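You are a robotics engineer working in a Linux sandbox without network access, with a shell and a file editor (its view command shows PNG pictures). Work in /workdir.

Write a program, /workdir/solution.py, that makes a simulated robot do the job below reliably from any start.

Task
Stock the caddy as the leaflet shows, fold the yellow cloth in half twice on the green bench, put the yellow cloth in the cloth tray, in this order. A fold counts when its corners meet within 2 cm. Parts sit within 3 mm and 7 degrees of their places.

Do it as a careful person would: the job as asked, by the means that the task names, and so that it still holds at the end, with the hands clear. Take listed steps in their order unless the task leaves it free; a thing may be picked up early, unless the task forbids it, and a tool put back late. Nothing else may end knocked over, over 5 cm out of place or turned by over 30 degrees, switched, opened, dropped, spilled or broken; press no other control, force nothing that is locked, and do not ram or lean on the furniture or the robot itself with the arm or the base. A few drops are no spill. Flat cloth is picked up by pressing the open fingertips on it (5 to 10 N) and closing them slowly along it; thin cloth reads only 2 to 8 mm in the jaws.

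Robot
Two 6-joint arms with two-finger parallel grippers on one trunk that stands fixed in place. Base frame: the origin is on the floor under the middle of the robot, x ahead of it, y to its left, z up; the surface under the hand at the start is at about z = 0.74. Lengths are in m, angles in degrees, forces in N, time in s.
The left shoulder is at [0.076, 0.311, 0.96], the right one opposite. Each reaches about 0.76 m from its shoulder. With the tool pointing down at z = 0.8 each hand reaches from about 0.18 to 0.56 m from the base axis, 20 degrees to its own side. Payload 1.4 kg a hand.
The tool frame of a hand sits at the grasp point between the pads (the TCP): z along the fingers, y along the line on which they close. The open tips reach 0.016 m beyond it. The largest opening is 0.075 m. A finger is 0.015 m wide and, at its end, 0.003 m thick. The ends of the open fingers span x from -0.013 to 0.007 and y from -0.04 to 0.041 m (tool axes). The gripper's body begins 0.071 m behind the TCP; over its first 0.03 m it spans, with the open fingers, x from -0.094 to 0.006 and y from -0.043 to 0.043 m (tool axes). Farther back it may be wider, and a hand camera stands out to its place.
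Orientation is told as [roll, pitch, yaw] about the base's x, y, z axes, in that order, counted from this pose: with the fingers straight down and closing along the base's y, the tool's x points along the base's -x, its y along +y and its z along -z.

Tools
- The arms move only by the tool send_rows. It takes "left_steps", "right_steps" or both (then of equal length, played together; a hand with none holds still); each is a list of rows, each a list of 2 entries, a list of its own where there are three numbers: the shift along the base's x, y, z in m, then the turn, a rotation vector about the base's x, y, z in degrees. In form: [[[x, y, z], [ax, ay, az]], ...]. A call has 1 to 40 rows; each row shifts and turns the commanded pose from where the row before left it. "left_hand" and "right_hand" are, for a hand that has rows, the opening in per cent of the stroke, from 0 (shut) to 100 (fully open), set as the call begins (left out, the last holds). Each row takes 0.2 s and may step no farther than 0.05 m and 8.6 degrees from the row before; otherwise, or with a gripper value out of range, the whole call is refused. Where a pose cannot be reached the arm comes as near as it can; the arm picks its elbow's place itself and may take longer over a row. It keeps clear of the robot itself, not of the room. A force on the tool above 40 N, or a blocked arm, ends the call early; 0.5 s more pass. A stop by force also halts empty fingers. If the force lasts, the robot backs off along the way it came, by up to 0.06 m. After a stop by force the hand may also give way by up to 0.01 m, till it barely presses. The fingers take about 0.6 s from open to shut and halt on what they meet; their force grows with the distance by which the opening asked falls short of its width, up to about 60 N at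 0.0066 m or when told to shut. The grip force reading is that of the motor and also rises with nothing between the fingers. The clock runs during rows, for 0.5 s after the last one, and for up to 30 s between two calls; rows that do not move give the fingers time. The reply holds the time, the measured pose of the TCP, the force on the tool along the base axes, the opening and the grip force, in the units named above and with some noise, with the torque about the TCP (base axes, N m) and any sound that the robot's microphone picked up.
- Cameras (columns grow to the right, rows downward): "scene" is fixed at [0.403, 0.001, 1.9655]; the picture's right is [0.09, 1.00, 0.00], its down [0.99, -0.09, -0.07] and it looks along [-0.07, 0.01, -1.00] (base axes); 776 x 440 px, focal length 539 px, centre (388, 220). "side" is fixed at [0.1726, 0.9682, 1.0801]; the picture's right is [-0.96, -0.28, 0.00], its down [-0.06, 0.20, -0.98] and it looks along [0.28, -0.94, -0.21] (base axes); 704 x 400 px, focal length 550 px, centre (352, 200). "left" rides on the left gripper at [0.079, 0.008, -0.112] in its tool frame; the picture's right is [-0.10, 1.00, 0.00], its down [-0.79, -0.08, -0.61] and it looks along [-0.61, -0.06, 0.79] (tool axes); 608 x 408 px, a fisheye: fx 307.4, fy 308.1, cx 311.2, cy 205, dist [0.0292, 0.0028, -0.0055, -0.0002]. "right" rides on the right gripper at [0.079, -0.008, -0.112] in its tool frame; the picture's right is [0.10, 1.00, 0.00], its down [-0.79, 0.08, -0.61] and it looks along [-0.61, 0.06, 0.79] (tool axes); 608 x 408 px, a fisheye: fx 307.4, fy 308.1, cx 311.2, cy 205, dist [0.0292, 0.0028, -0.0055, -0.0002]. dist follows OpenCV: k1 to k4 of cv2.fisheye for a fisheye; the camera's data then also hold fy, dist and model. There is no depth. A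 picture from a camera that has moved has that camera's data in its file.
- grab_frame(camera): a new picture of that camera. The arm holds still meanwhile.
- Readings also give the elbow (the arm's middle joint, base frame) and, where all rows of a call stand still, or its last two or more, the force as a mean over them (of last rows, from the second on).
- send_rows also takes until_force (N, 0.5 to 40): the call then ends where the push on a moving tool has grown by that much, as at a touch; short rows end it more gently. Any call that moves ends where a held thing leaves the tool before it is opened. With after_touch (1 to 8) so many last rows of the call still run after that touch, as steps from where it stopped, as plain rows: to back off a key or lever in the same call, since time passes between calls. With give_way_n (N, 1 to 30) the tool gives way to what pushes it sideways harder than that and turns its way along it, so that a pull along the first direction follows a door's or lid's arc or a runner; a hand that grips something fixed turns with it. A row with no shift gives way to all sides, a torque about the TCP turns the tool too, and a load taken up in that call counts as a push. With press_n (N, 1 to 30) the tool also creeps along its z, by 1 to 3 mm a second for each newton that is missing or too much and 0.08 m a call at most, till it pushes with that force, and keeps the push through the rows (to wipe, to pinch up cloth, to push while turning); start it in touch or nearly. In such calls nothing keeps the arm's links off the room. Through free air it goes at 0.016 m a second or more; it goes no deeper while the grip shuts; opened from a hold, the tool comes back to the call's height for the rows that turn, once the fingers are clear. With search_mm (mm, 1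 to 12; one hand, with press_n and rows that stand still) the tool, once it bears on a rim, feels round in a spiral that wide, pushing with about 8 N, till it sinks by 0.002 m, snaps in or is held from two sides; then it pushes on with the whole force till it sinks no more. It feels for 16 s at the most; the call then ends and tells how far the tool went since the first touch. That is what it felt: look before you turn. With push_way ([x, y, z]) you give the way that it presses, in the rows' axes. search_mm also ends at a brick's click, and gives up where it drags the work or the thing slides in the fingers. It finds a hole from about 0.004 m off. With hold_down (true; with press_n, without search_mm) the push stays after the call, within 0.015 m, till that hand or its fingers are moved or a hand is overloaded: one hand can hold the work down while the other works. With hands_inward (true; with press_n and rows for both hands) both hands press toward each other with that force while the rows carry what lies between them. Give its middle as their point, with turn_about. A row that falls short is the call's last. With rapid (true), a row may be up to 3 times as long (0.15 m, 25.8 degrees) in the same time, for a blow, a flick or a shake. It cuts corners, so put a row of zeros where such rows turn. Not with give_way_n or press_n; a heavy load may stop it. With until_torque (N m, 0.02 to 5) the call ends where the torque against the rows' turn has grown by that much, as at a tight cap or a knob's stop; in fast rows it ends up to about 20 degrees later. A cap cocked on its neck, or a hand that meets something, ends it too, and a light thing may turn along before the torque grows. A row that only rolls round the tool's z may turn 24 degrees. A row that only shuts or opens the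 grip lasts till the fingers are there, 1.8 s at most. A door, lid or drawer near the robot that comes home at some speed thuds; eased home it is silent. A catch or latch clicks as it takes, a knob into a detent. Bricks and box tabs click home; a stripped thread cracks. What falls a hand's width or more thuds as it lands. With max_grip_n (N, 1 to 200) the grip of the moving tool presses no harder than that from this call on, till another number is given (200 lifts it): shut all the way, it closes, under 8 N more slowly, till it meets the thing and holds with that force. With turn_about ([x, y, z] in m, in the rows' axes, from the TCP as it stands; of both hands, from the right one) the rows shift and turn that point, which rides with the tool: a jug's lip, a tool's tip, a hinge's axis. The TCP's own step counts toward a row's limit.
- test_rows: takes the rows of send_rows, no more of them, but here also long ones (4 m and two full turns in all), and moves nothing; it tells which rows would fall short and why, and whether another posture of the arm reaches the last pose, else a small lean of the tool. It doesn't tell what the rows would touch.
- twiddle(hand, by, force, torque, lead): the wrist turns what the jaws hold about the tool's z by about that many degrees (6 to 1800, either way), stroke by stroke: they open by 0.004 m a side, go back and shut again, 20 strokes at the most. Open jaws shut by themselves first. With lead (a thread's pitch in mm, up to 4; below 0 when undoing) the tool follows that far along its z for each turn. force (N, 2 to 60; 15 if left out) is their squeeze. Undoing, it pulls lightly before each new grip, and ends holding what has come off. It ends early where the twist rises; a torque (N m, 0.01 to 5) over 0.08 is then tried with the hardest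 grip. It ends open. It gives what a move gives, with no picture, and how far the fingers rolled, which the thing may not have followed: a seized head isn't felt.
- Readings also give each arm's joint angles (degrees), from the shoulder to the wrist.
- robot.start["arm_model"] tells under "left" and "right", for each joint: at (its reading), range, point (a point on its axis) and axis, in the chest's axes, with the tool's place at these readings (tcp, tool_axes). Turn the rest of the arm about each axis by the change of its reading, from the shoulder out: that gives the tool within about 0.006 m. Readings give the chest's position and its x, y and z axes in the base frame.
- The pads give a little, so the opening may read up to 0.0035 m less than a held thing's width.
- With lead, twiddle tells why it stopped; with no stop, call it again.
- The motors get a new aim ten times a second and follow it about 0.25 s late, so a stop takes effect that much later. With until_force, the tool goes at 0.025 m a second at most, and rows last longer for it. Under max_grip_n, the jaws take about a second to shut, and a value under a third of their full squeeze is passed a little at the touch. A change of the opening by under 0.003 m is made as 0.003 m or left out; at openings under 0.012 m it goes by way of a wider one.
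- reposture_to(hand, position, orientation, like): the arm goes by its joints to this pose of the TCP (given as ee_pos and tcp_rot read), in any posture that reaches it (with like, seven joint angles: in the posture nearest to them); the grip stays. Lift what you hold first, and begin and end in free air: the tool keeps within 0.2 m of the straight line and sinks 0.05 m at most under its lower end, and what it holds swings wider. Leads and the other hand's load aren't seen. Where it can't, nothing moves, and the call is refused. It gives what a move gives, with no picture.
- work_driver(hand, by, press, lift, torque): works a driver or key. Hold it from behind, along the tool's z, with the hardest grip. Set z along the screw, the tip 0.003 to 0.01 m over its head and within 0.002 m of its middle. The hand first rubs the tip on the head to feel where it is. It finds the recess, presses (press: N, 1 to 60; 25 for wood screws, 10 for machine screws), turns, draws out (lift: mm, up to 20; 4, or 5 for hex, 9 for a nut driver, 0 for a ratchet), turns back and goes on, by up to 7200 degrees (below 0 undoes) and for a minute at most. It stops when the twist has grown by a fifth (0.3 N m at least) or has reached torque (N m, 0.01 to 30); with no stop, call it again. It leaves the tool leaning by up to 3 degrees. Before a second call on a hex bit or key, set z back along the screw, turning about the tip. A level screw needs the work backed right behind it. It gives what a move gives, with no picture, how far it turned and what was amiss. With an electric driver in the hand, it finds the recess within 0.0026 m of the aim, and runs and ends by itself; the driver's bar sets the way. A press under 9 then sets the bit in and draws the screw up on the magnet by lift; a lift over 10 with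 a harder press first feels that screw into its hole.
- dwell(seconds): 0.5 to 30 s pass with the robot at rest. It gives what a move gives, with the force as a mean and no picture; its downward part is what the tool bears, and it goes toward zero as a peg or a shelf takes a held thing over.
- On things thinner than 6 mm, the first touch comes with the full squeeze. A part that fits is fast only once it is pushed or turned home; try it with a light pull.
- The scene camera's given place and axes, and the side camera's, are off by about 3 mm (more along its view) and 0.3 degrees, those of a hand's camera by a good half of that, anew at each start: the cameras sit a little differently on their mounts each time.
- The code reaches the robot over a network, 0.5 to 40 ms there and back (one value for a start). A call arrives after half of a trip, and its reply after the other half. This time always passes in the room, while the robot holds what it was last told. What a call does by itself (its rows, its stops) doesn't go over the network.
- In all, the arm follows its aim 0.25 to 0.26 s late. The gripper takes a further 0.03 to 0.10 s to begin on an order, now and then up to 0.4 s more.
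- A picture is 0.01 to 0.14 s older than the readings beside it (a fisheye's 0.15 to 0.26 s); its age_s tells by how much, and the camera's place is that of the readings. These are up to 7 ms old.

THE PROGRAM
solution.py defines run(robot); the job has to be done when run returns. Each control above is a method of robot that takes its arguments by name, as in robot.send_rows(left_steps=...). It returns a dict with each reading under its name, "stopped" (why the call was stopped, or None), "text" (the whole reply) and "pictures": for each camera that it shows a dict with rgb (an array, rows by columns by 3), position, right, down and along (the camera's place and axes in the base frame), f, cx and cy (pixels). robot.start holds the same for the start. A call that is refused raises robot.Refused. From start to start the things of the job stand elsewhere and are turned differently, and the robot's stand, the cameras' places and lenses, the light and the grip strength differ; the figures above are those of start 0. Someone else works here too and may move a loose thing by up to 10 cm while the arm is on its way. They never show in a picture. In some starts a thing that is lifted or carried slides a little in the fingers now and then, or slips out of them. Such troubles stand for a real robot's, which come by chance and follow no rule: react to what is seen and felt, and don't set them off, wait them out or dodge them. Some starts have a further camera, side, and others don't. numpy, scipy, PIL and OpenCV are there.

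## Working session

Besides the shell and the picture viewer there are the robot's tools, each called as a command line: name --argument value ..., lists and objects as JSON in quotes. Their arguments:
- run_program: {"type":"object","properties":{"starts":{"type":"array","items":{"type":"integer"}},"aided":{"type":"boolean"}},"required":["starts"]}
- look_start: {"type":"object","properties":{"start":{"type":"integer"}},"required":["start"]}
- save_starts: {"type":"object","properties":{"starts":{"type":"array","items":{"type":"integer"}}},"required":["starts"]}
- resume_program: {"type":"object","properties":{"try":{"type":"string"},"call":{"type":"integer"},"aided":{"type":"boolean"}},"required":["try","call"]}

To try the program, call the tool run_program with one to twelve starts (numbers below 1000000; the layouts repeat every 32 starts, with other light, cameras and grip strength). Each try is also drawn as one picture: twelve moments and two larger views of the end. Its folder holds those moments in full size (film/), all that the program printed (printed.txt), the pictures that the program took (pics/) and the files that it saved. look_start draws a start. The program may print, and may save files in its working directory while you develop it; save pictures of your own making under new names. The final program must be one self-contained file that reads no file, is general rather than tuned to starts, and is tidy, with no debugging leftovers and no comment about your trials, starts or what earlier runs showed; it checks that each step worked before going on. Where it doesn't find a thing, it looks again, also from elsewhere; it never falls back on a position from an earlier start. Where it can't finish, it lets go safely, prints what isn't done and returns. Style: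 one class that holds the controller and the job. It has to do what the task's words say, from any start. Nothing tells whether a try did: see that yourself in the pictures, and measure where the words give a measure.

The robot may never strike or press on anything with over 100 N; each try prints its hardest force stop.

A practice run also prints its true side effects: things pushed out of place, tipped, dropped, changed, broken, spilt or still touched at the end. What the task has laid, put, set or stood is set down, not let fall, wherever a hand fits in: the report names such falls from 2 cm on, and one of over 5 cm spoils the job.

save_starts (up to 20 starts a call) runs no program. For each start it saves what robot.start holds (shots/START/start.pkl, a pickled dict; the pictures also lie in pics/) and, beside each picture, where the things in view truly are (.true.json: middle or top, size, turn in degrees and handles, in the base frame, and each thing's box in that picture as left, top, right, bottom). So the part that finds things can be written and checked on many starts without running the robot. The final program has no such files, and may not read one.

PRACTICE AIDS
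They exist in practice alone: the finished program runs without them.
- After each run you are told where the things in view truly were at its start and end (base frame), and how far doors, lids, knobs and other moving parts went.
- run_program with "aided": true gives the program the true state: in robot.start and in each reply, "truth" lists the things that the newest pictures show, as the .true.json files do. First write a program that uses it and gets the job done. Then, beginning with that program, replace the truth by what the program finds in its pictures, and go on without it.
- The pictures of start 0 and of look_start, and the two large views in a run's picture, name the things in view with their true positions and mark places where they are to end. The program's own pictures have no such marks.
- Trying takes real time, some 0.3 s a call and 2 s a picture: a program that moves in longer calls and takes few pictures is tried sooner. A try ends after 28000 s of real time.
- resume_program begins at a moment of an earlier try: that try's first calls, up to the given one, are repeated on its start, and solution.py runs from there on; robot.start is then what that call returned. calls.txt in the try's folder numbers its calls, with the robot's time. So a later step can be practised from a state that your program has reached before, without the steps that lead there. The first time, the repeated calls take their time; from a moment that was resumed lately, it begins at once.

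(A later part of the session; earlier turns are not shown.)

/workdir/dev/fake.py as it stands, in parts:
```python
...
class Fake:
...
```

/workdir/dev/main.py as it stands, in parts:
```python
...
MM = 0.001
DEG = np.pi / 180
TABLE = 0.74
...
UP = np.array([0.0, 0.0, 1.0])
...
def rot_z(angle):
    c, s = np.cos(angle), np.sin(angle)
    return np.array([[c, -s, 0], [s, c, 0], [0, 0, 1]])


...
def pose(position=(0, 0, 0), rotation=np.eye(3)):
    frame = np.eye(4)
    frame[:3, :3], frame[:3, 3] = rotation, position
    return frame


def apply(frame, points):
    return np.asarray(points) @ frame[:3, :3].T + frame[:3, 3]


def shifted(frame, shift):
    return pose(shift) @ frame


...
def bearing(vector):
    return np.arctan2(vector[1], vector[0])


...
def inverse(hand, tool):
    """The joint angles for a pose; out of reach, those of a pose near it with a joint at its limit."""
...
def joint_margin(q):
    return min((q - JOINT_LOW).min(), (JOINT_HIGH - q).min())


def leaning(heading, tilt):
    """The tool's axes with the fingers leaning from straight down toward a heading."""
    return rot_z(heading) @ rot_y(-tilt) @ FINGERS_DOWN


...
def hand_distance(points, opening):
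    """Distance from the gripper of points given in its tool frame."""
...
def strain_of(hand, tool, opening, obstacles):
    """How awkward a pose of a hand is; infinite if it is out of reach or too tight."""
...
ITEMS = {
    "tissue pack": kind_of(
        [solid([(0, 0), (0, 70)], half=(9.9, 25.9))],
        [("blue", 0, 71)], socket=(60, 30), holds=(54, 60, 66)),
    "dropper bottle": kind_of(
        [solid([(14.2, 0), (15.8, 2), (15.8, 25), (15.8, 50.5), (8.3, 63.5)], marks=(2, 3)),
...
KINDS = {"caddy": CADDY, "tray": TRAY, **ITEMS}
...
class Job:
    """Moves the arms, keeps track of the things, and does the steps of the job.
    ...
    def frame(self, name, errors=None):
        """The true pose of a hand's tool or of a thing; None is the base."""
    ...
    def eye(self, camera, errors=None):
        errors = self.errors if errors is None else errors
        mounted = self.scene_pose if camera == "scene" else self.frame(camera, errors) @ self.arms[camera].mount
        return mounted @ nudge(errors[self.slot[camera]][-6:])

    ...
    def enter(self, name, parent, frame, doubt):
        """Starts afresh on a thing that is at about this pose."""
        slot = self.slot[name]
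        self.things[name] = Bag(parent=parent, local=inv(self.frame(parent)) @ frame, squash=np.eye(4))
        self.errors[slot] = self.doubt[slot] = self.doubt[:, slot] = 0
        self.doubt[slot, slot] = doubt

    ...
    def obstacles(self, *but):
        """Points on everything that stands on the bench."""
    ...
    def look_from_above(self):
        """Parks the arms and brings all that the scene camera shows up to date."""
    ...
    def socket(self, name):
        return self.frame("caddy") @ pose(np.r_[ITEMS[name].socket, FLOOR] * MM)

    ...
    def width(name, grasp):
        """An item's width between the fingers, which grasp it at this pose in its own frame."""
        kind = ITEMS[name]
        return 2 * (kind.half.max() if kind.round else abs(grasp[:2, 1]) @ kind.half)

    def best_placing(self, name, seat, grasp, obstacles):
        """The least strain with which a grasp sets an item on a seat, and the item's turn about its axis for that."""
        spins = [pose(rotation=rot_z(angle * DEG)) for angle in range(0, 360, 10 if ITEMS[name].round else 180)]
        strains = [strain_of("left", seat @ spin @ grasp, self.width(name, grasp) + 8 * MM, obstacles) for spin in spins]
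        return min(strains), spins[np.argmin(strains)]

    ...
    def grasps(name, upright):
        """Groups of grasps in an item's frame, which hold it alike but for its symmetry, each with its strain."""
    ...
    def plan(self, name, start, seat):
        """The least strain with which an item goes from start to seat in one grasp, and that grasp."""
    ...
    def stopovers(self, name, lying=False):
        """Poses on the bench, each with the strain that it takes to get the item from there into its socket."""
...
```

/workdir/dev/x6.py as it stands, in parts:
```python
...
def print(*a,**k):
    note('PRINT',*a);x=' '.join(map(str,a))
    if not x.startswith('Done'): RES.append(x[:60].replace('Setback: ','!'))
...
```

```bash
cd /workdir; cat runs/058_start3018/printed.txt; sed -n 200,374p src/d_caddy.py; cut -c1-110 runs/058_start3018/calls.txt | sed -n '150,420p' | awk '{printf "%s | ", $0; if (NR%3==0) print ""}' | head -20
```

```text
Setback: stopped in row 4 (left hand): the held thing left the tool; the commanded pose is now the measured one.
Setback: there is no way to take hold of the inspection torch.
Setback: there is no way to take hold of the inspection torch.
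Setback: there is no way to take hold of the inspection torch.
Setback: there is no way to take hold of the inspection torch.
Setback: it lacks the inspection torch.
Not done: stock the caddy; it lacks the inspection torch.
Done: fold the cloth in half twice.
Done: put the cloth in its tray.
        self.grip({"left": self.width(name, self.held(name)) + 8 * MM}, rows=3)
        self.enter(name, parent, seat, resting_doubt(seat, (0.7 if parent else 3) * MM, 1 * DEG))
        self.move({"left": shifted(self.frame("left"), 0.06 * UP)}, pace=0.015)

    def set_down(self, name, seat=None):
        """Sets the held item on the bench: on the seat if it can, else where it is easiest to carry on from."""
        def options():
            yield [] if seat is None else [(seat, 0)]
            yield self.stopovers(name)
            yield self.stopovers(name, lying=True)
            yield [(shifted(frame, spot), 9 * lying) for spot in self.free_spots(name)
                   for lying in (False, True) for frame in resting(ITEMS[name], lying)[::3]]

        for seats in options():
            placings = [(*self.best_placing(name, place, self.held(name), self.obstacles()), place, onward) for place, onward in seats]
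            strain, spin, place, _ = min(placings, key=lambda placing: placing[0] + placing[3], default=[np.inf] * 4)
            if strain < np.inf:
                break
        else:
            raise RuntimeError(f"there is no room to set the {name} down")
        self.travel({"left": shifted(place @ spin, 0.045 * UP) @ self.held(name)})
        for height in (0.02, 0.006, -0.002):
            self.check_hold(name)
            self.move({"left": shifted(place @ spin, height * UP) @ self.held(name)}, pace=0.008)
        self.check_hold(name)
        self.let_go(name, None, shifted(place @ spin, (self.frame(name) - place)[:3, 3] * (1, 1, 0)))

    @staticmethod
    def entry(name, lean):
        """An item's poses in its socket's frame as it goes in with its top leaning: low edge first, to the wall, then upright."""
        toward = unit(lean) if ITEMS[name].round else np.sign(lean)
        edge = toward * np.r_[ITEMS[name].foot, 0]
        return [pose(edge + (RIM - FLOOR + height) * MM * UP - inset * MM * toward, turn(share * np.cross(UP, lean))) @ pose(-edge)
                for inset, height, share in ENTRY]

    def leans(self, name, spin):
        """The ways to lean the held item into its socket, the easiest first."""
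        kind, grasp, obstacles, options = ITEMS[name], spin @ self.held(name), self.obstacles(), []
        steepest = np.r_[np.arccos(kind.foot / (kind.foot + SOCKET_PLAY)), 0]
        ways = (grasp[:3, 1] * (1, 1, 0)) @ np.array([rot_z(k * np.pi / 4) for k in range(8)]) if kind.round else lattice((-1, 1), (-1, 1), [0])
        for share, way in itertools.product((0.6, 0.35), ways):
            lean = share * steepest * way
            strain = max(strain_of("left", self.socket(name) @ step @ grasp, self.arms["left"].gap, obstacles) for step in self.entry(name, lean)[1:5:2])
            options += [(strain + 20 * (0.6 - share), lean)] if strain < np.inf else []
        return [lean for _, lean in sorted(options, key=lambda option: option[0])] or [1e-3 * ways[0]]

    def lower(self, name, steps, pace):
        """Takes the held item through poses in its socket's frame, and gives how high its foot then is above the floor."""
        self.carry({"left": [self.socket(name) @ step @ self.held(name) for step in steps]}, pace=pace, gently=True)
        for _ in range(2):
            self.check_hold(name)
            if "caddy" not in self.view.missed:
                return self.frame(name)[2, 3] - self.socket(name)[2, 3]
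            self.note_reply(self.robot.dwell(seconds=0.5))
            self.loosen("caddy", resting_doubt(self.frame("caddy"), 3 * MM, 1.5 * DEG, tipping=0))
        raise RuntimeError("the caddy has been moved")

    def thread(self, name, spin, lean):
        """Tries once to bring the held item's foot into its socket. If it stays outside, lifts it off the rim."""
        steps, rim, here = [step @ spin for step in self.entry(name, lean)], (RIM - FLOOR) * MM, inv(self.socket(name)) @ self.frame(name)
        above = self.lower(name, [blend(here, steps[0], share) for share in (0.1, 0.3, 0.6, 1)], 0.012) > rim
        if above:
            self.lower(name, steps[1:2], 0.008)
        self.things[name].touched = True
        if not above:
            self.rise(["left"], 0.03)
        elif self.lower(name, steps[2:], 0.004) < rim - 6 * MM and name in self.view.seen:
            return True
        self.lower(name, [shifted(spin, (rim + 15 * MM) * UP)], 0.012)
        return False

    def insert(self, name):
        """Puts the held item into its socket, or on the bench if that cannot be done with this hold."""
        thing = self.things[name]
        thing.tries += 1
        for searched in (False, True):
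            strain, spin = self.best_placing(name, self.socket(name), self.held(name), self.obstacles())
            if strain == np.inf or thing.tries > 3 or not thing.quality:
                return self.set_down(name)
            self.travel({"left": shifted(self.socket(name) @ spin, (RIM - FLOOR + 30) * MM * UP) @ self.held(name)})
            if "caddy" in self.check_hold(name) or searched or self.confirm("left", "caddy"):
                break
        for attempt in range(5):
            if strain_of("left", self.socket(name) @ spin @ self.held(name), self.arms["left"].gap, self.obstacles()) == np.inf:
                return
            leans = self.leans(name, spin)
            if self.thread(name, spin, leans[attempt % len(leans)]):
                break
        else:
            thing.tries += 2
            raise RuntimeError(f"the {name} does not enter its socket")
        if not any(self.lower(name, [shifted(spin, -push * UP)], 0.007) < spare
                   for push, spare in ((0.002, 0.002), (0.005, 0.003), (0.008, 0.008))):
            raise RuntimeError(f"the {name} does not reach the bottom of its socket")
        self.let_go(name, "caddy", self.socket(name) @ spin)
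        if name not in self.look("left") and name in self.view.missed:
            self.trace(name)

    def stocked(self, name):
        return name in self.children("caddy")

    def trace(self, name):
        """Finds out where an item that has left the fingers is: in its socket, or somewhere on the bench."""
        self.enter(name, "caddy", self.socket(name), resting_doubt(self.socket(name), 0.7 * MM, 1 * DEG))
        for side in (0, 0.4, -0.4):
            self.peer("left", self.socket(name)[:3, 3], side)
            if convincing(self.view.seen.get(name), 0.45):
                return
        self.search_for(name)

    def regain(self, name):
        """After a setback: lifts the hand clear, and finds out whether it still holds the item or where that is."""
        arm, carried = self.arms["left"], name in self.children("left")
        if carried:
            self.grip({"left": 0}, force=ITEMS[name].squeeze, rows=8, fumbling=True)
        if not carried or arm.gap < 3 * MM:
            self.grip({"left": max(arm.gap + 12 * MM, 0.03)})
        elif arm.gap < self.things[name].gap - 2.5 * MM:
            vars(self.things[name]).update(gap=arm.gap, squash=np.eye(4), quality=0)
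        if self.frame("left")[2, 3] < TABLE + 0.19:
            self.move({"left": shifted(self.frame("left"), 0.04 * UP)}, pace=0.015)
        if carried and not arm.opening:
            self.check_hold(name)
        elif carried or self.stocked(name) or name not in self.things:
            self.trace(name)

    def stock(self, name):
        """Brings an item into its socket from wherever it is."""
        upset = False
        for _ in range(14):
            try:
                if self.setbacks[name] > 5:
                    break
                if upset:
                    self.regain(name)
                upset = False
                if name not in self.things:
                    self.search_for(name)
                if self.stocked(name):
                    return
                if self.children("left"):
                    self.insert(name)
                    continue
                move = self.route(name)
                if self.pick(name, move.grasp) and move.seat is not None:
                    self.set_down(name, move.seat)
            except RuntimeError as trouble:
                print(f"Setback: {trouble}.")
                upset = True
                self.setbacks[name] += 1 if name in self.things else 3
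        if self.children("left"):
            self.set_down(name)

    def stock_caddy(self):
        """Stocks the caddy in the leaflet's steps. Within a step the far sockets come first, which leaves most room."""
        self.look_from_above()
        for name in KINDS:
            if name not in self.things:
                self.attempt(self.search_for, name)
        if "caddy" not in self.things:
            raise RuntimeError("the caddy is missing")
        for side in (0.3, -0.3):
            self.peer("left", self.frame("caddy")[:3, 3], side)
        for _ in range(2):
            if all(map(self.stocked, ITEMS)):
                return
            for step in LEAFLET_STEPS:
                for name in sorted(step, key=lambda name: -norm(self.socket(name)[:2, 3] - SHOULDER["left"][:2])):
                    self.stock(name)
            self.look_from_above()
            for name in [name for name in self.children("caddy") if name not in self.view.seen]:
                self.attempt(self.trace, name)
        missing = [name for name in ITEMS if not self.stocked(name)]
        if missing:
            raise RuntimeError("it lacks the " + " and the ".join(missing))
150 220.4 s send_rows | 151 220.4 s grab_frame | 152 222.2 s send_rows | 
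153 222.2 s grab_frame | 154 229.1 s send_rows | 155 229.1 s grab_frame | 
156 231.1 s send_rows | 157 231.2 s grab_frame | 158 232.8 s send_rows | 
159 232.8 s grab_frame | 160 236.9 s send_rows | 161 236.9 s grab_frame | 
162 238.5 s send_rows | 163 238.6 s grab_frame | 164 240.3 s send_rows | 
165 242.4 s send_rows | 166 242.4 s grab_frame | 167 245.0 s send_rows | 
168 249.0 s send_rows | 169 249.0 s grab_frame | 170 250.8 s send_rows | 
171 250.9 s grab_frame | 172 252.7 s send_rows | 173 252.7 s grab_frame | 
174 255.1 s send_rows | 175 255.2 s grab_frame | 176 257.0 s send_rows | 
177 257.0 s grab_frame | 178 259.9 s send_rows | 179 260.0 s grab_frame | 
180 261.9 s send_rows | 181 261.9 s grab_frame | 182 263.5 s send_rows | 
183 263.5 s grab_frame | 184 265.1 s send_rows | 185 265.1 s grab_frame | 
186 266.8 s send_rows | 187 268.7 s send_rows | 188 270.9 s send_rows | 
189 271.9 s send_rows | 190 271.9 s grab_frame | 191 273.7 s send_rows | 
192 273.7 s grab_frame | 193 275.6 s send_rows | 194 275.6 s grab_frame | 
195 277.9 s send_rows | 196 278.0 s grab_frame | 197 279.7 s send_rows | 
198 279.7 s grab_frame | 199 282.1 s send_rows | 200 282.1 s grab_frame | 
201 284.1 s send_rows | 202 284.1 s grab_frame | 203 285.7 s send_rows | 
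204 285.7 s grab_frame | 205 287.2 s send_rows | 206 287.2 s grab_frame | 
207 288.9 s send_rows | 208 291.1 s send_rows | 209 293.1 s send_rows | 
```

View /workdir/runs/058_start3018/film.png

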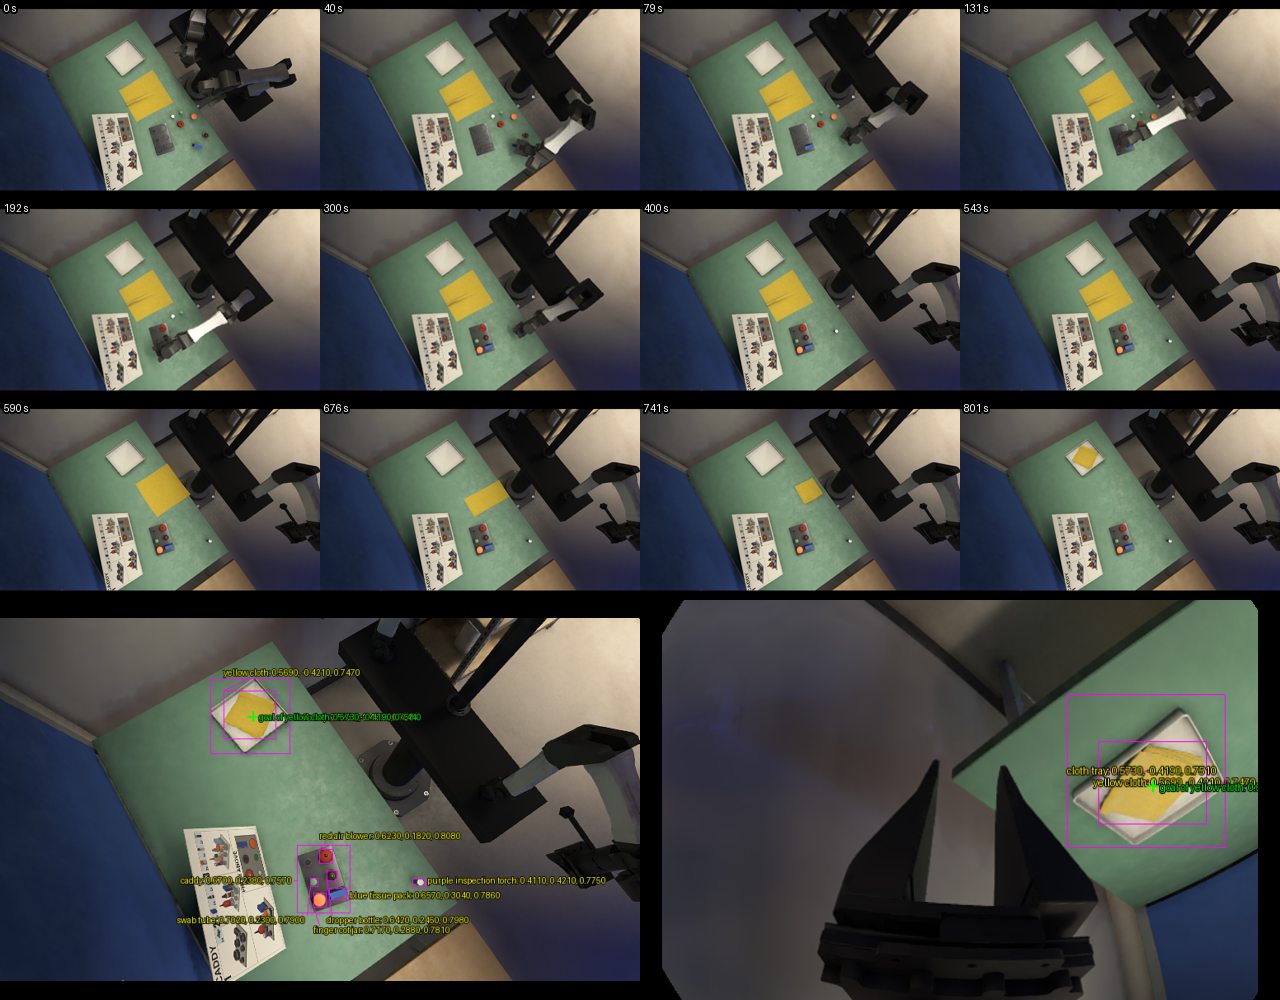

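```bash
cd /workdir; sed -n 30,60p dev/fake.py; ls runs/058_start3018/pics/*.png | sed 's/.*\///;s/.png//' | tr '\n' ' ' | cut -c700-; echo; grep -n "def \|^class" src/c_core.py; sed -n '/def obstacles/,/^$/p;/def enter/,/^$/p;/def peer/,/^$/p;/def find(/,/^$/p;/def look(/,/^$/p' src/c_core.py; sed -n '/^def strain_of/,/^$/p' src/*.py; sed -n '210,400p' runs/058_start3018/calls.txt | awk '{printf "%s:%s:%s ", $1,$2,substr($4,1,1)}'
```

```text
if __name__=='__main__':
    if 'Dbg' in globals():
        def sv(s):
            s.look_from_above();a,b=((.148,.148),(.148,.072),(.072,.072))[s.folds]
            f=pose((.44,-.03,TABLE),rot_z(s.cloth_yaw)) if s.ground==TABLE else pose(s.frame('tray')[:3,3],rot_z(s.cloth_yaw))
            if s.folds==2 and s.ground==TABLE and hasattr(s,'slid'): f=pose(s.slid[:3,3],rot_z(s.cloth_yaw))
            s.place_cloth(apply(f,[(-a,-b,0),(a,-b,0),(a,b,0),(-a,b,0)]),.01);return s.corners()
        Dbg.survey_cloth=sv
        def sl(s,p):
            Job.slide_cloth(s,p)
            if s.folds==2: s.slid=p.end
        Dbg.slide_cloth=sl
        room_map=lambda *a:(lambda p:(np.array([.395,.605])-abs(p[...,:2]-(.63,0))).min(-1))
        def lk(s,c):
            if c=='scene' and not s.things: return Job.look(s,c)
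            if c=='scene' or s.view is None: s.take_picture(c)
            s.view.seen={n:Bag(quality=.8,edges=.8) for n in s.things}
            if c=='left':
                for n in s.children("left"): s.loosen(n,s.sliding_doubt(n,MM,DEG));s.things[n].quality=.8
            return set(s.things)
        Dbg.look=lk;Dbg.sight_cloth=lambda s:set()
        def fd(s,n,*a,**k):
            t=s.robot.r.truth;t=[x for x in t if x['name']==TN[n]][0];m=t.get('centre',t.get('top'))
            if n in('caddy','tray') and Job.find(s,n): return True
            s.enter(n,None,pose((m[0],m[1],TABLE),rot_z(t.get('yaw',0)*DEG)),np.eye(6)*1e-6);return True
        Dbg.find=fd
        _pk=Dbg.pick
        def pk(s,n,g): s.robot.r.least=s.width(n,g);return _pk(s,n,g)
        Dbg.pick=pk
        _lg=Dbg.let_go
        def lg(s,*a): s.robot.r.least=.004;return _lg(s,*a)
95_left 198_left 200_left 202_left 204_left 207_left 209_left 211_left 213_left 215_left 221_left 223_left 225_left 227_left 229_left 231_left 234_left 236_left 238_left 243_left 245_left 247_left 250_left 252_left 254_left 256_left 258_left 260_left 265_left 268_left 270_left 272_left 274_left 276_left 278_left 280_left 282_left 288_left 290_left 292_left 294_left 296_left 298_left 300_left 302_left 304_left 310_left 312_left 314_left 316_left 318_left 320_left 322_left 324_left 326_left 332_left 334_left 336_left 338_left 340_left 342_left 344_left 346_left 348_left 353_scene 356_left 358_left 360_left 362_left 364_left 366_left 368_left 370_left 372_left 378_left 380_left 382_left 384_left 386_left 388_left 390_left 392_left 394_left 400_left 402_left 404_left 406_left 408_left 410_left 412_left 414_left 416_left 421_left 424_left 426_left 428_left 430_left 432_left 434_left 436_left 438_left 443_left 445_left 447_left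 449_left 452_left 454_left 456_left 458_left 460_left 465_left 469_left 473_left 477_left 479_scene 483_scene 485_right 487_right 489_right 491_right 493_scene 502_scene 506_left 507_right 509_left 510_right 512_left 513_right 530_scene 532_scene 540_scene 544_left 545_right 547_left 548_right 550_left 551_right 572_scene 574_scene 581_scene 584_right 586_right 588_right 596_scene 602_scene 

56:class Job:
62:    def __init__(self, robot):
87:    def link_error(self, hand, errors, slack, lever):
91:    def joints(self, hand, errors=None):
96:    def frame(self, name, errors=None):
106:    def eye(self, camera, errors=None):
111:    def sensitivity(self, function, *names):
123:    def enter(self, name, parent, frame, doubt):
130:    def loosen(self, name, doubt):
133:    def bodies(self, *but):
136:    def children(self, parent):
141:    def fit(self, name, frame, extra):
143:        def relative(errors):
160:    def accept(self, name, fit):
175:    def learn(self, miss, noise, *names):
186:    def take_picture(self, camera):
209:    def look(self, camera):
219:    def measure(self, name):
223:    def held(self, name):
227:    def sliding_doubt(self, name, slide, swing):
235:    def measure_held(self, name):
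237:        def merit(fit):
255:    def find(self, name, within=None, lying=False, better_than=0.0):
276:    def note_joints(self, hand, q, turned_at=None):
290:    def note_reply(self, reply, turned_at=None):
295:    def take_aim(self, hand):
305:    def send(self, rows, turned_at=None, fumbling=False, **options):
323:    def follow(self, paths, pace=0.04, push=None, pushing=False, settle=1, gently=False, **options):
355:    def move(self, goals, **options):
360:    def grip(self, openings, force=200, rows=2, **options):
366:    def obstacles(self, *but):
375:    def room(self, hand, tool, obstacles):
386:    def way_to(self, hand, goal):
403:    def travel(self, goals):
412:    def parking(self, hand, picture):
414:        def hiding(tool):
422:    def park(self, *hands):
425:    def peer(self, hand, place, side=0.0):
    def enter(self, name, parent, frame, doubt):
        """Starts afresh on a thing that is at about this pose."""
        slot = self.slot[name]
        self.things[name] = Bag(parent=parent, local=inv(self.frame(parent)) @ frame, squash=np.eye(4))
        self.errors[slot] = self.doubt[slot] = self.doubt[:, slot] = 0
        self.doubt[slot, slot] = doubt

    def look(self, camera):
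        """Takes a picture and measures the known things in it. Gives the names of those seen."""
        self.take_picture(camera)
        for name in KINDS:
            if name in self.children(camera):
                self.measure_held(name)
            elif name in self.things and self.things[name].parent != "left":
                self.measure(name)
        return set(self.view.seen)

    def find(self, name, within=None, lying=False, better_than=0.0):
        """Searches the newest picture for a thing on the bench: everywhere, or within a distance of its last place."""
        step = (8 if name in ("caddy", "tray") else 5) * MM
        if within is not None:
            places = apply(self.frame(name), KINDS[name].middle)[:2] + lattice(*[np.arange(-within, within, step)] * 2)
        else:
            places = lattice(np.arange(0.18, 0.82, step), np.arange(-0.78 if name == "tray" else -0.2, 0.75, step))
        if self.leaflet is not None:
            foot = (self.leaflet[1] - self.leaflet[0])[:2]
            along, behind = ((places - self.leaflet[:2, :2].mean(0)) @ rot_z(bearing(foot))[:2, :2]).T
            places = places[(behind < -0.01) | (abs(along) > norm(foot) / 2 + 0.02)]
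        fit = detect(self.view, KINDS[name], places, self.bodies(name, *self.children(name)), lying)
        if fit is None or fit.quality < better_than:
            return False
        yaw = 0 if KINDS[name].round and not lying else 5 * DEG
        self.enter(name, None, fit.pose, resting_doubt(fit.pose, 10 * MM, yaw))
        self.measure(name)
        return True

    def obstacles(self, *but):
        """Points on everything that stands on the bench."""
        points = [apply(self.frame(name), KINDS[name].points) for name, thing in self.things.items()
                  if name not in but and thing.parent not in HANDS]
        if self.leaflet is not None:
            points += [midpoints(low, high, 0.02) for low, high in
                       zip(np.linspace(*self.leaflet[:2], 22), np.linspace(*self.leaflet[2:], 22))]
        return np.concatenate(points + [np.zeros((1, 3))])

    def peer(self, hand, place, side=0.0):
        """Looks at a place on the bench from above, with the fingers just beyond it and out of the way."""
        toward = place - SHOULDER[hand]
        tilt, short = (np.interp(norm(toward[:2]), (0.42, 0.62), span) for span in ((10 * DEG, 30 * DEG), (0.03, 0.12)))
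        heading = bearing(toward) + side
        position = SHOULDER[hand] + np.clip(norm(toward[:2]) - short, 0.25, 0.55) * heading_vector(heading) - 0.04 * UP
        self.travel({hand: pose(position, leaning(heading, tilt))})
        return self.look(hand)
def strain_of(hand, tool, opening, obstacles):
    """How awkward a pose of a hand is; infinite if it is out of reach or too tight."""
    heights = apply(tool, hand_corners(opening))[:, 2] - TABLE
    aloof = body_margin(hand, tool)
    if heights.min() < 2 * MM or aloof <= 0:
        return np.inf
    q = inverse(hand, tool)
    margin = min(joint_margin(q), joint_margin(inverse(hand, shifted(tool, 0.04 * UP))))
    if margin < 1.5 * DEG:
        return np.inf
    near = obstacles[norm(obstacles - tool[:3, 3], axis=1) < 0.2]
    room = min(hand_distance(apply(inv(tool), near), opening).min(initial=1), heights[:8 * len(HAND_BOXES)].min())
    if room < MM:
        return np.inf
    sight = np.linspace(apply(tool, HAND_CAMERA), tool[:3, 3] - 0.03 * UP, 12)[:-2]
    blocked = norm(near[:, None] - sight, axis=2).min(initial=1) < 12 * MM
    return (10 * MM / room) ** 2 + (12 * MM / aloof) ** 2 + (8 * DEG / margin) ** 2 + blocked + norm(q[4:]) ** 2 / 2

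210:294.3:s 211:294.3:g 212:296.0:s 213:296.1:g 214:297.9:s 215:297.9:g 216:300.1:s 217:300.1:g 218:301.9:s 219:301.9:g 220:303.8:s 221:303.9:g 222:305.8:s 223:305.8:g 224:307.1:s 225:307.1:g 226:308.7:s 227:308.7:g 228:310.4:s 229:312.3:s 230:314.4:s 231:315.3:s 232:315.3:g 233:317.1:s 234:317.1:g 235:318.9:s 236:319.0:g 237:321.1:s 238:321.1:g 239:322.8:s 240:322.9:g 241:324.8:s 242:324.9:g 243:326.8:s 244:326.8:g 245:328.1:s 246:328.2:g 247:329.8:s 248:329.8:g 249:331.5:s 250:333.4:s 251:335.3:s 252:336.2:s 253:336.2:g 254:337.9:s 255:338.0:g 256:339.8:s 257:339.9:g 258:342.0:s 259:342.0:g 260:343.7:s 261:343.8:g 262:345.7:s 263:345.7:g 264:347.7:s 265:347.7:g 266:349.1:s 267:349.1:g 268:350.6:s 269:350.6:g 270:352.3:s 271:354.2:s 272:356.4:s 273:357.3:s 274:357.3:g 275:359.0:s 276:359.1:g 277:360.9:s 278:360.9:g 279:363.1:s 280:363.1:g 281:364.8:s 282:364.9:g 283:366.8:s 284:366.8:g 285:368.8:s 286:368.8:g 287:370.1:s 288:370.1:g 289:371.4:s 290:371.4:g 291:373.1:s 292:375.1:s 293:377.1:s 294:378.1:s 295:378.1:g 296:379.8:s 297:379.9:g 298:381.7:s 299:381.7:g 300:384.0:s 301:384.1:g 302:385.8:s 303:385.8:g 304:387.7:s 305:387.7:g 306:389.7:s 307:389.7:g 308:391.2:s 309:391.2:g 310:392.5:s 311:392.5:g 312:394.2:s 313:396.4:s 314:400.3:s 315:400.3:g 316:402.6:s 317:406.6:s 318:406.6:g 319:408.3:s 320:408.3:g 321:410.2:s 322:410.2:g 323:412.3:s 324:412.4:g 325:414.1:s 326:414.1:g 327:416.3:s 328:416.3:g 329:418.2:s 330:418.2:g 331:419.5:s 332:419.5:g 333:420.5:s 334:420.6:g 335:422.0:s 336:424.1:s 337:426.2:s 338:427.1:s 339:427.1:g 340:428.8:s 341:428.8:g 342:430.6:s 343:430.6:g 344:433.1:s 345:433.1:g 346:434.8:s 347:434.8:g 348:436.7:s 349:436.7:g 350:438.6:s 351:438.6:g 352:439.9:s 353:439.9:g 354:441.0:s 355:441.0:g 356:442.5:s 357:444.4:s 358:446.5:s 359:447.4:s 360:447.5:g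 361:449.1:s 362:449.2:g 363:450.8:s 364:450.8:g 365:452.9:s 366:452.9:g 367:454.6:s 368:454.6:g 369:456.6:s 370:456.6:g 371:458.4:s 372:458.5:g 373:459.7:s 374:459.8:g 375:460.8:s 376:460.9:g 377:462.5:s 378:464.6:s 379:466.8:s 380:467.7:s 381:467.7:g 382:469.4:s 383:469.4:g 384:471.1:s 385:471.1:g 386:473.2:s 387:473.2:g 388:474.9:s 389:474.9:g 390:476.9:s 391:476.9:g 392:478.8:s 393:478.8:g 394:480.1:s 395:480.1:g 396:481.4:s 397:481.4:g 398:482.9:s 399:484.8:s 400:487.0:s 
```

```bash
cd /workdir; cat > dev/m1.py <<'E'
import sys,glob,json,numpy as np,cv2
rows=[]
for s in sys.argv[1:]:
    fs=sorted(glob.glob(f'runs/058_start{s}/pics/*_scene.png'))[-7:]
    t=[]
    for f in fs:
        im=cv2.imread(f);h=cv2.cvtColor(im,cv2.COLOR_BGR2HSV)
        m=((h[...,0]>15)&(h[...,0]<35)&(h[...,1]>110)&(h[...,2]>60)).astype('uint8')
        n,l,st,c=cv2.connectedComponentsWithStats(m);k=1+st[1:,4].argmax();x,y=c[k];r=max(st[k,2:4].max()/2+8,56)
        p=cv2.getRectSubPix(im,(int(2*r),int(2*r)),(x,y));p=cv2.resize(p,(185,185),interpolation=cv2.INTER_CUBIC)
        cv2.putText(p,s+' '+f.split('/')[-1][:3],(2,12),0,.4,(255,255,255));t.append(p)
    rows.append(np.hstack(t))
cv2.imwrite('dev/m1.png',np.vstack(rows))
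E
python dev/m1.py 3012 3014 3018 3009 3017
```

```text
(no output)
```

View /workdir/dev/m1.png

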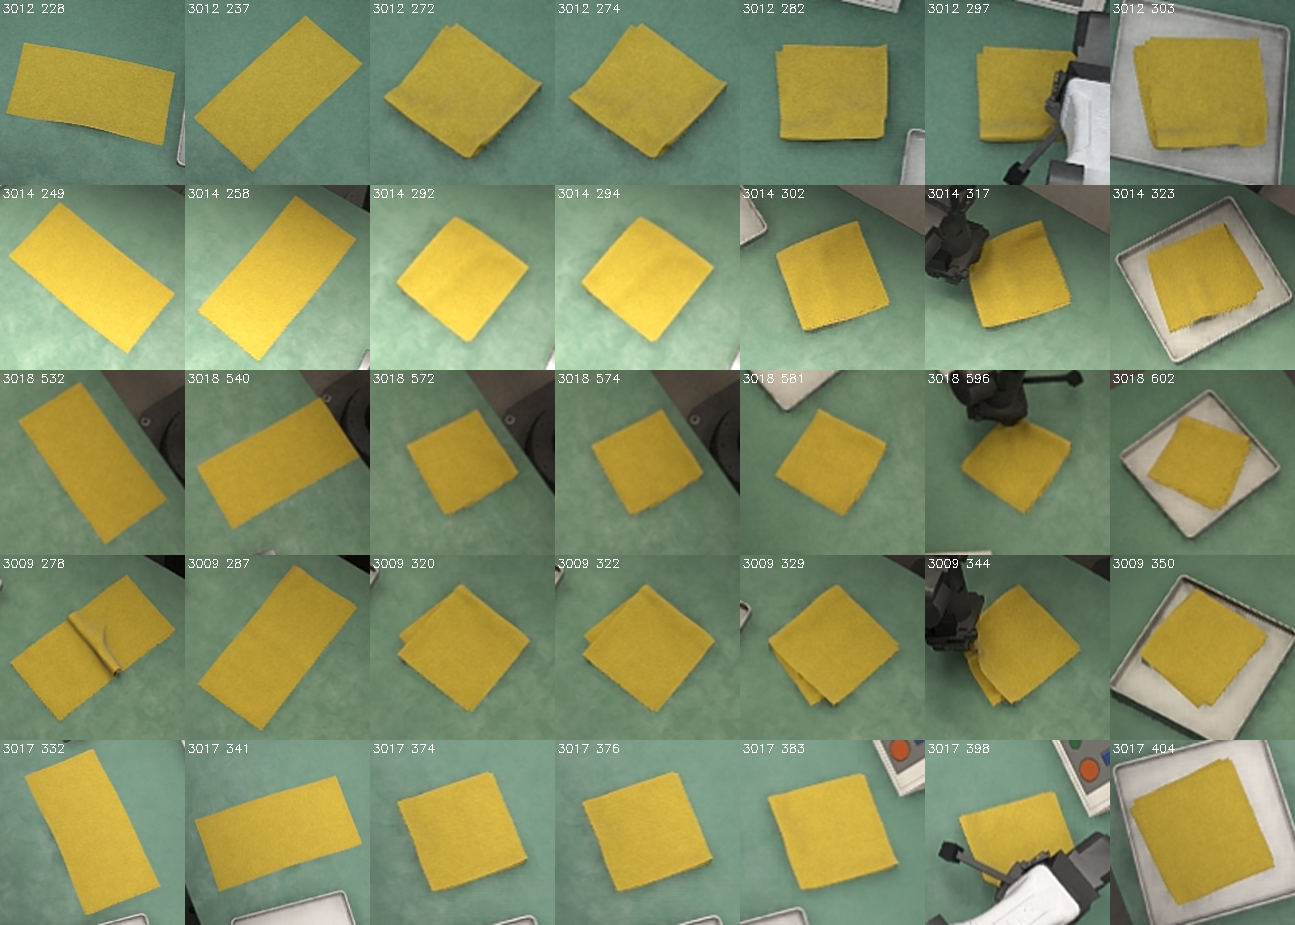

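```bash
cd /workdir/dev; cat > pl.py <<'E'
import sys,glob,json,pickle,numpy as np,cv2,time
import fake
from fake import *
r=Fake(3018%32 if len(sys.argv)<2 else int(sys.argv[1]))
j=Job(r);j.look_from_above()
def put(n,x,y,yaw,parent=None): j.enter(n,parent,pose((x,y,TABLE),rot_z(yaw*DEG)),np.eye(6)*1e-8)
print(list(KINDS),{n:j.frame(n)[:3,3].round(3) for n in j.things})
put('caddy',.67,.238,75)
for n in ITEMS: j.enter(n,'caddy',j.socket(n),np.eye(6)*1e-8)
n='inspection torch';print(j.socket(n)[:3,3],ITEMS[n].holds,ITEMS[n].height)
put(n,.411,.421,0)
ob=j.obstacles(n)
for g,s in j.grasps(n,True):
    st,sp=j.best_placing(n,j.socket(n),g[0],ob)
    print(g[0][2,3].round(3),round(np.degrees(np.arccos(-g[0][2,2]))),round(s,1),round(st,1),round(bearing(sp[:,0])/DEG),round(min(strain_of('left',j.frame(n)@x,j.width(n,x)+.016,ob) for x in g),1))
for p in((.411,.421),(.526,.155)):
    put(n,*p,0);print(j.plan(n,j.frame(n),j.socket(n)).strain,[(s[:2,3].round(2),round(o,1)) for s,o in j.stopovers(n)])
E
OMP_NUM_THREADS=1 timeout 200 python pl.py; cd ..; python - <<'E'
import glob,cv2,numpy as np
fs=[f for f in sorted(glob.glob('runs/058_start3018/pics/*_left.png')) if 190<=int(f.split('/')[-1][:3])<=312]
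fs=fs[::2][:30]
t=[]
for f in fs:
    p=cv2.resize(cv2.imread(f),(216,145));cv2.putText(p,f.split('/')[-1][:3],(2,12),0,.45,(255,255,255));t.append(p)
while len(t)%6:t.append(t[0]*0)
cv2.imwrite('dev/m2.png',np.vstack([np.hstack(t[i:i+6]) for i in range(0,len(t),6)]))
E
```

```text
['caddy', 'tray', 'tissue pack', 'dropper bottle', 'air blower', 'finger cot jar', 'swab tube', 'inspection torch'] {'caddy': array([0.667, 0.233, 0.74 ]), 'tray': array([ 0.568, -0.426,  0.74 ]), 'tissue pack': array([0.495, 0.402, 0.74 ]), 'dropper bottle': array([0.406, 0.377, 0.74 ]), 'air blower': array([0.505, 0.223, 0.74 ]), 'finger cot jar': array([0.403, 0.23 , 0.74 ]), 'swab tube': array([0.461, 0.157, 0.74 ]), 'inspection torch': array([ 0.774, -0.042,  0.74 ])}
[0.6860492 0.1653714 0.7505   ] (58, 65) 0.07
0.058 10 0.0 inf 0 0.1
0.058 0 0.1 inf 0 0.1
0.058 16 0.0 inf 0 0.0
0.058 22 0.1 inf 0 0.0
0.058 28 0.2 inf 0 0.1
0.058 32 0.3 inf 0 0.1
0.058 36 0.5 inf 0 0.1
0.058 40 0.6 6.1 -90 0.1
0.058 44 0.8 inf 0 0.1
0.058 48 1.1 inf 0 0.2
0.058 54 1.4 inf 0 0.2
0.065 10 0.9 inf 0 0.1
0.065 0 1.0 inf 0 0.1
0.065 16 0.9 inf 0 0.0
0.065 22 1.0 inf 0 0.0
0.065 28 1.1 inf 0 0.1
0.065 32 1.2 inf 0 0.1
0.065 36 1.3 inf 0 0.1
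0.065 40 1.5 4.2 -90 0.1
0.065 44 1.7 7.7 -90 0.1
0.065 48 1.9 inf 0 0.1
0.065 54 2.3 inf 0 0.2
5.760842468479932 [(array([0.4 , 0.14]), np.float64(5.8)), (array([0.4 , 0.48]), np.float64(5.8)), (array([0.46, 0.32]), np.float64(5.7))]
5.737111953533088 [(array([0.4 , 0.14]), np.float64(5.8)), (array([0.4 , 0.48]), np.float64(5.8)), (array([0.46, 0.32]), np.float64(5.7))]
```

View /workdir/dev/m2.png

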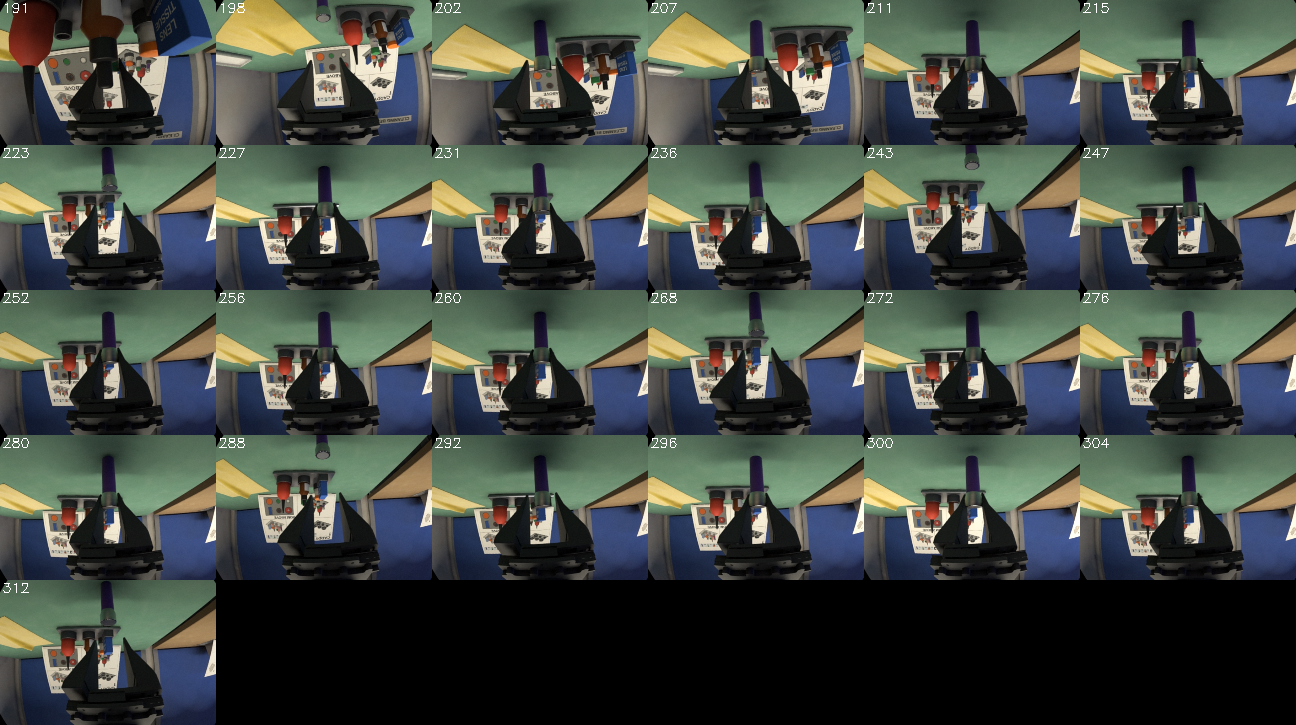

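```bash
cd /workdir/dev; sed -n '/^def joint_margin/,/^$/p;/^def inverse/,/^$/p;/^def leaning/,/^$/p;/^JOINT_/p' ../src/*.py; sed -n '/def follow/,/^$/p;/def way_to/,/^$/p;/def room(/,/^$/p' ../src/c_core.py; sed -i '/^for g,s in j.grasps/,$d' pl.py; cp pl.py pl0.py; cat >> pl.py <<'E'
def parts(tool,opening):
    q=inverse('left',tool);m0=joint_margin(q);m1=joint_margin(inverse('left',shifted(tool,.04*UP)))
    near=ob[norm(ob-tool[:3,3],axis=1)<.2];return m0/DEG,m1/DEG,hand_distance(apply(inv(tool),near),opening).min()*1000
for hold in(58,65,68):
  for tilt in range(32,54,2):
    o=[]
    for h in range(-60,40,3):
        tool=pose(j.socket(n)[:3,3]+hold*MM*UP,leaning(h*DEG,tilt*DEG));a,b,c=parts(tool,.03)
        if a>0 and c>0:o.append('%d:%.0f/%.0f/%.0f'%(h,a,b,c))
    print(hold,tilt,*o[:14])
E
OMP_NUM_THREADS=1 timeout 200 python pl.py | tail -33
```

```text
JOINT_LOW = np.array([-140, -80, -66, -84, -84, -114]) * DEG
JOINT_HIGH = np.array([140, 114, 82, 84, 84, 114]) * DEG
JOINT_LAG = np.array([0.25, 0.65, 0.45, 0.45, 0.35, 0.3]) * DEG
JOINT_STIFFNESS = np.array([80.0, 80.0, 80.0, 10.0, 10.0, 10.0])
def inverse(hand, tool):
    """The joint angles for a pose; out of reach, those of a pose near it with a joint at its limit."""
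    wrist = apply(tool, -WRIST_TO_TCP) - SHOULDER[hand]
    azimuth = bearing(wrist)
    r = rot_z(-azimuth) @ tool[:3, :3] @ rot_y(-np.pi / 2)
    pitch = np.arctan2(-r[2, 0], r[0, 0])
    out = norm(wrist[:2]) - SHOULDER_LINK - WRIST_LINK * np.cos(pitch)
    up = wrist[2] + WRIST_LINK * np.sin(pitch)
    fore, crook = np.hypot(*FOREARM), np.arctan2(*FOREARM)
    bend = np.arccos(np.clip((out ** 2 + up ** 2 - UPPER_ARM ** 2 - fore ** 2) / (2 * UPPER_ARM * fore), -1, 1))
    elbow = np.clip(bend - crook, JOINT_LOW[2], JOINT_HIGH[2])
    shoulder = np.arctan2(out, up) - np.arctan2(fore * np.sin(elbow + crook), UPPER_ARM + fore * np.cos(elbow + crook))
    return np.clip([azimuth, shoulder, elbow, wrap(pitch - shoulder - elbow), np.arcsin(np.clip(r[1, 0], -1, 1)),
                    np.arctan2(-r[1, 2], r[1, 1])], JOINT_LOW, JOINT_HIGH)

def joint_margin(q):
    return min((q - JOINT_LOW).min(), (JOINT_HIGH - q).min())

def leaning(heading, tilt):
    """The tool's axes with the fingers leaning from straight down toward a heading."""
    return rot_z(heading) @ rot_y(-tilt) @ FINGERS_DOWN

    def follow(self, paths, pace=0.04, push=None, pushing=False, settle=1, gently=False, **options):
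        """Moves the hands together through equally many true joint angles, by at most pace in a row, and eases them to rest.

    def room(self, hand, tool, obstacles):
        """The clearance of a hand, and of what it carries, at a pose."""
        near = obstacles[norm(obstacles - tool[:3, 3], axis=1) < 0.22]
        gaps = [hand_distance(apply(inv(tool), near), self.arms[hand].gap).min(initial=1),
                apply(tool, hand_corners(self.arms[hand].gap))[:, 2].min() - TABLE]
        for name in self.children(hand):
            carried = tool @ inv(self.frame(hand)) @ self.frame(name)
            gaps += [distance(KINDS[name].shape, apply(inv(carried), near)).min(initial=1),
                     apply(carried, KINDS[name].points)[:, 2].min() - TABLE]
        return min(gaps)

    def way_to(self, hand, goal):
        """Joint angles up from here, across as low as is clear of the things, and down to the goal."""
        start, obstacles, best = self.frame(hand), self.obstacles(), None
        for height in np.arange(min(start[2, 3], goal[2, 3]), 1.06, 0.02):
            ends = [shifted(end, max(height - end[2, 3], 0) * UP) for end in (start, goal)]
            first, last = (inverse(hand, end) for end in ends)
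            across = np.linspace(first, last, int(abs(last - first).max() / (5 * DEG)) + 2)
            tools = [forward(hand, q) for q in across]
            spare = min(min(self.room(hand, tool, obstacles) - 0.022, body_margin(hand, tool) + 0.005) for tool in tools)
            if best is None or spare > best[0]:
                rise = straight(hand, start, ends[0]) if height > start[2, 3] else []
                descent = straight(hand, ends[1], goal) if height > goal[2, 3] else []
                best = spare, rise + list(across[1:]) + descent
            if spare > 0:
                break
        return best[1]

58 32
58 34
58 36
58 38 -24:1/0/7 -21:3/0/8 -18:5/0/8 -15:5/0/8 -12:6/0/8 -9:5/0/8 -6:5/0/7 -3:3/0/7 0:1/0/6
58 40 -36:1/0/2 -33:6/0/3 -30:9/0/3 -27:11/1/4 -24:13/4/4 -21:14/6/5 -18:15/7/5 -15:15/8/5 -12:15/8/5 -9:15/8/5 -6:15/7/4 -3:14/6/4 0:13/4/3 3:11/0/3
58 42 -30:17/10/0 -27:19/13/1 -24:20/14/1 -21:21/16/2 -18:22/16/2 -15:22/17/2 -12:22/17/2 -9:22/17/2 -6:22/16/1 -3:21/15/1 0:20/14/0
58 44
58 46
58 48
58 50
58 52
65 32
65 34
65 36
65 38 -21:1/0/12 -18:3/0/12 -15:4/0/12 -12:4/0/12 -9:4/0/12 -6:3/0/12 -3:1/0/11
65 40 -33:4/0/7 -30:7/0/8 -27:10/0/8 -24:12/1/9 -21:13/3/9 -18:14/5/9 -15:14/6/9 -12:15/6/9 -9:14/6/9 -6:14/5/9 -3:13/3/8 0:12/1/8 3:10/0/7 6:7/0/6
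65 42 -42:1/0/2 -39:7/0/3 -36:11/0/4 -33:14/5/4 -30:16/9/5 -27:18/11/6 -24:19/13/6 -21:20/14/6 -18:21/15/7 -15:22/16/7 -12:22/16/7 -9:21/16/6 -6:21/15/6 -3:20/14/6
65 44 -36:18/12/1 -33:21/15/2 -30:23/17/2 -27:24/19/3 -24:25/20/3 -21:26/21/4 -18:27/22/4 -15:27/23/4 -12:27/23/4 -9:27/22/4 -6:27/22/3 -3:26/21/3 0:25/20/2 3:24/19/2
65 46 -27:29/25/0 -24:30/26/1 -21:31/27/1 -18:32/28/1 -15:32/28/1 -12:32/28/1 -9:32/28/1 -6:32/28/1 -3:31/27/0
65 48
65 50
65 52
68 32
68 34
68 36
68 38 -21:0/0/14 -18:2/0/14 -15:3/0/14 -12:3/0/14 -9:3/0/14 -6:2/0/13 -3:0/0/13
68 40 -33:3/0/9 -30:7/0/10 -27:9/0/10 -24:11/0/11 -21:13/2/11 -18:13/4/11 -15:14/5/11 -12:14/5/11 -9:14/4/11 -6:13/4/11 -3:12/2/10 0:11/0/10 3:9/0/9 6:7/0/8
68 42 -42:0/0/4 -39:6/0/5 -36:10/0/6 -33:13/4/6 -30:16/8/7 -27:18/10/8 -24:19/12/8 -21:20/13/8 -18:21/14/9 -15:21/15/9 -12:21/15/9 -9:21/15/8 -6:21/14/8 -3:20/13/8
68 44 -42:11/0/1 -39:15/7/2 -36:18/11/3 -33:20/14/4 -30:22/16/4 -27:24/18/5 -24:25/20/5 -21:26/21/6 -18:27/22/6 -15:27/22/6 -12:27/22/6 -9:27/22/6 -6:27/22/5 -3:26/21/5
68 46 -36:24/18/0 -33:26/21/1 -30:28/23/2 -27:29/25/2 -24:30/26/3 -21:31/27/3 -18:32/27/3 -15:32/28/3 -12:32/28/3 -9:32/28/3 -6:32/27/3 -3:31/27/2 0:30/26/2 3:29/24/1
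68 48 -24:35/31/0 -21:35/32/0 -18:36/32/0 -15:36/33/1 -12:36/33/0 -9:36/33/0 -6:36/32/0
68 50
68 52 33:9/0/1
```

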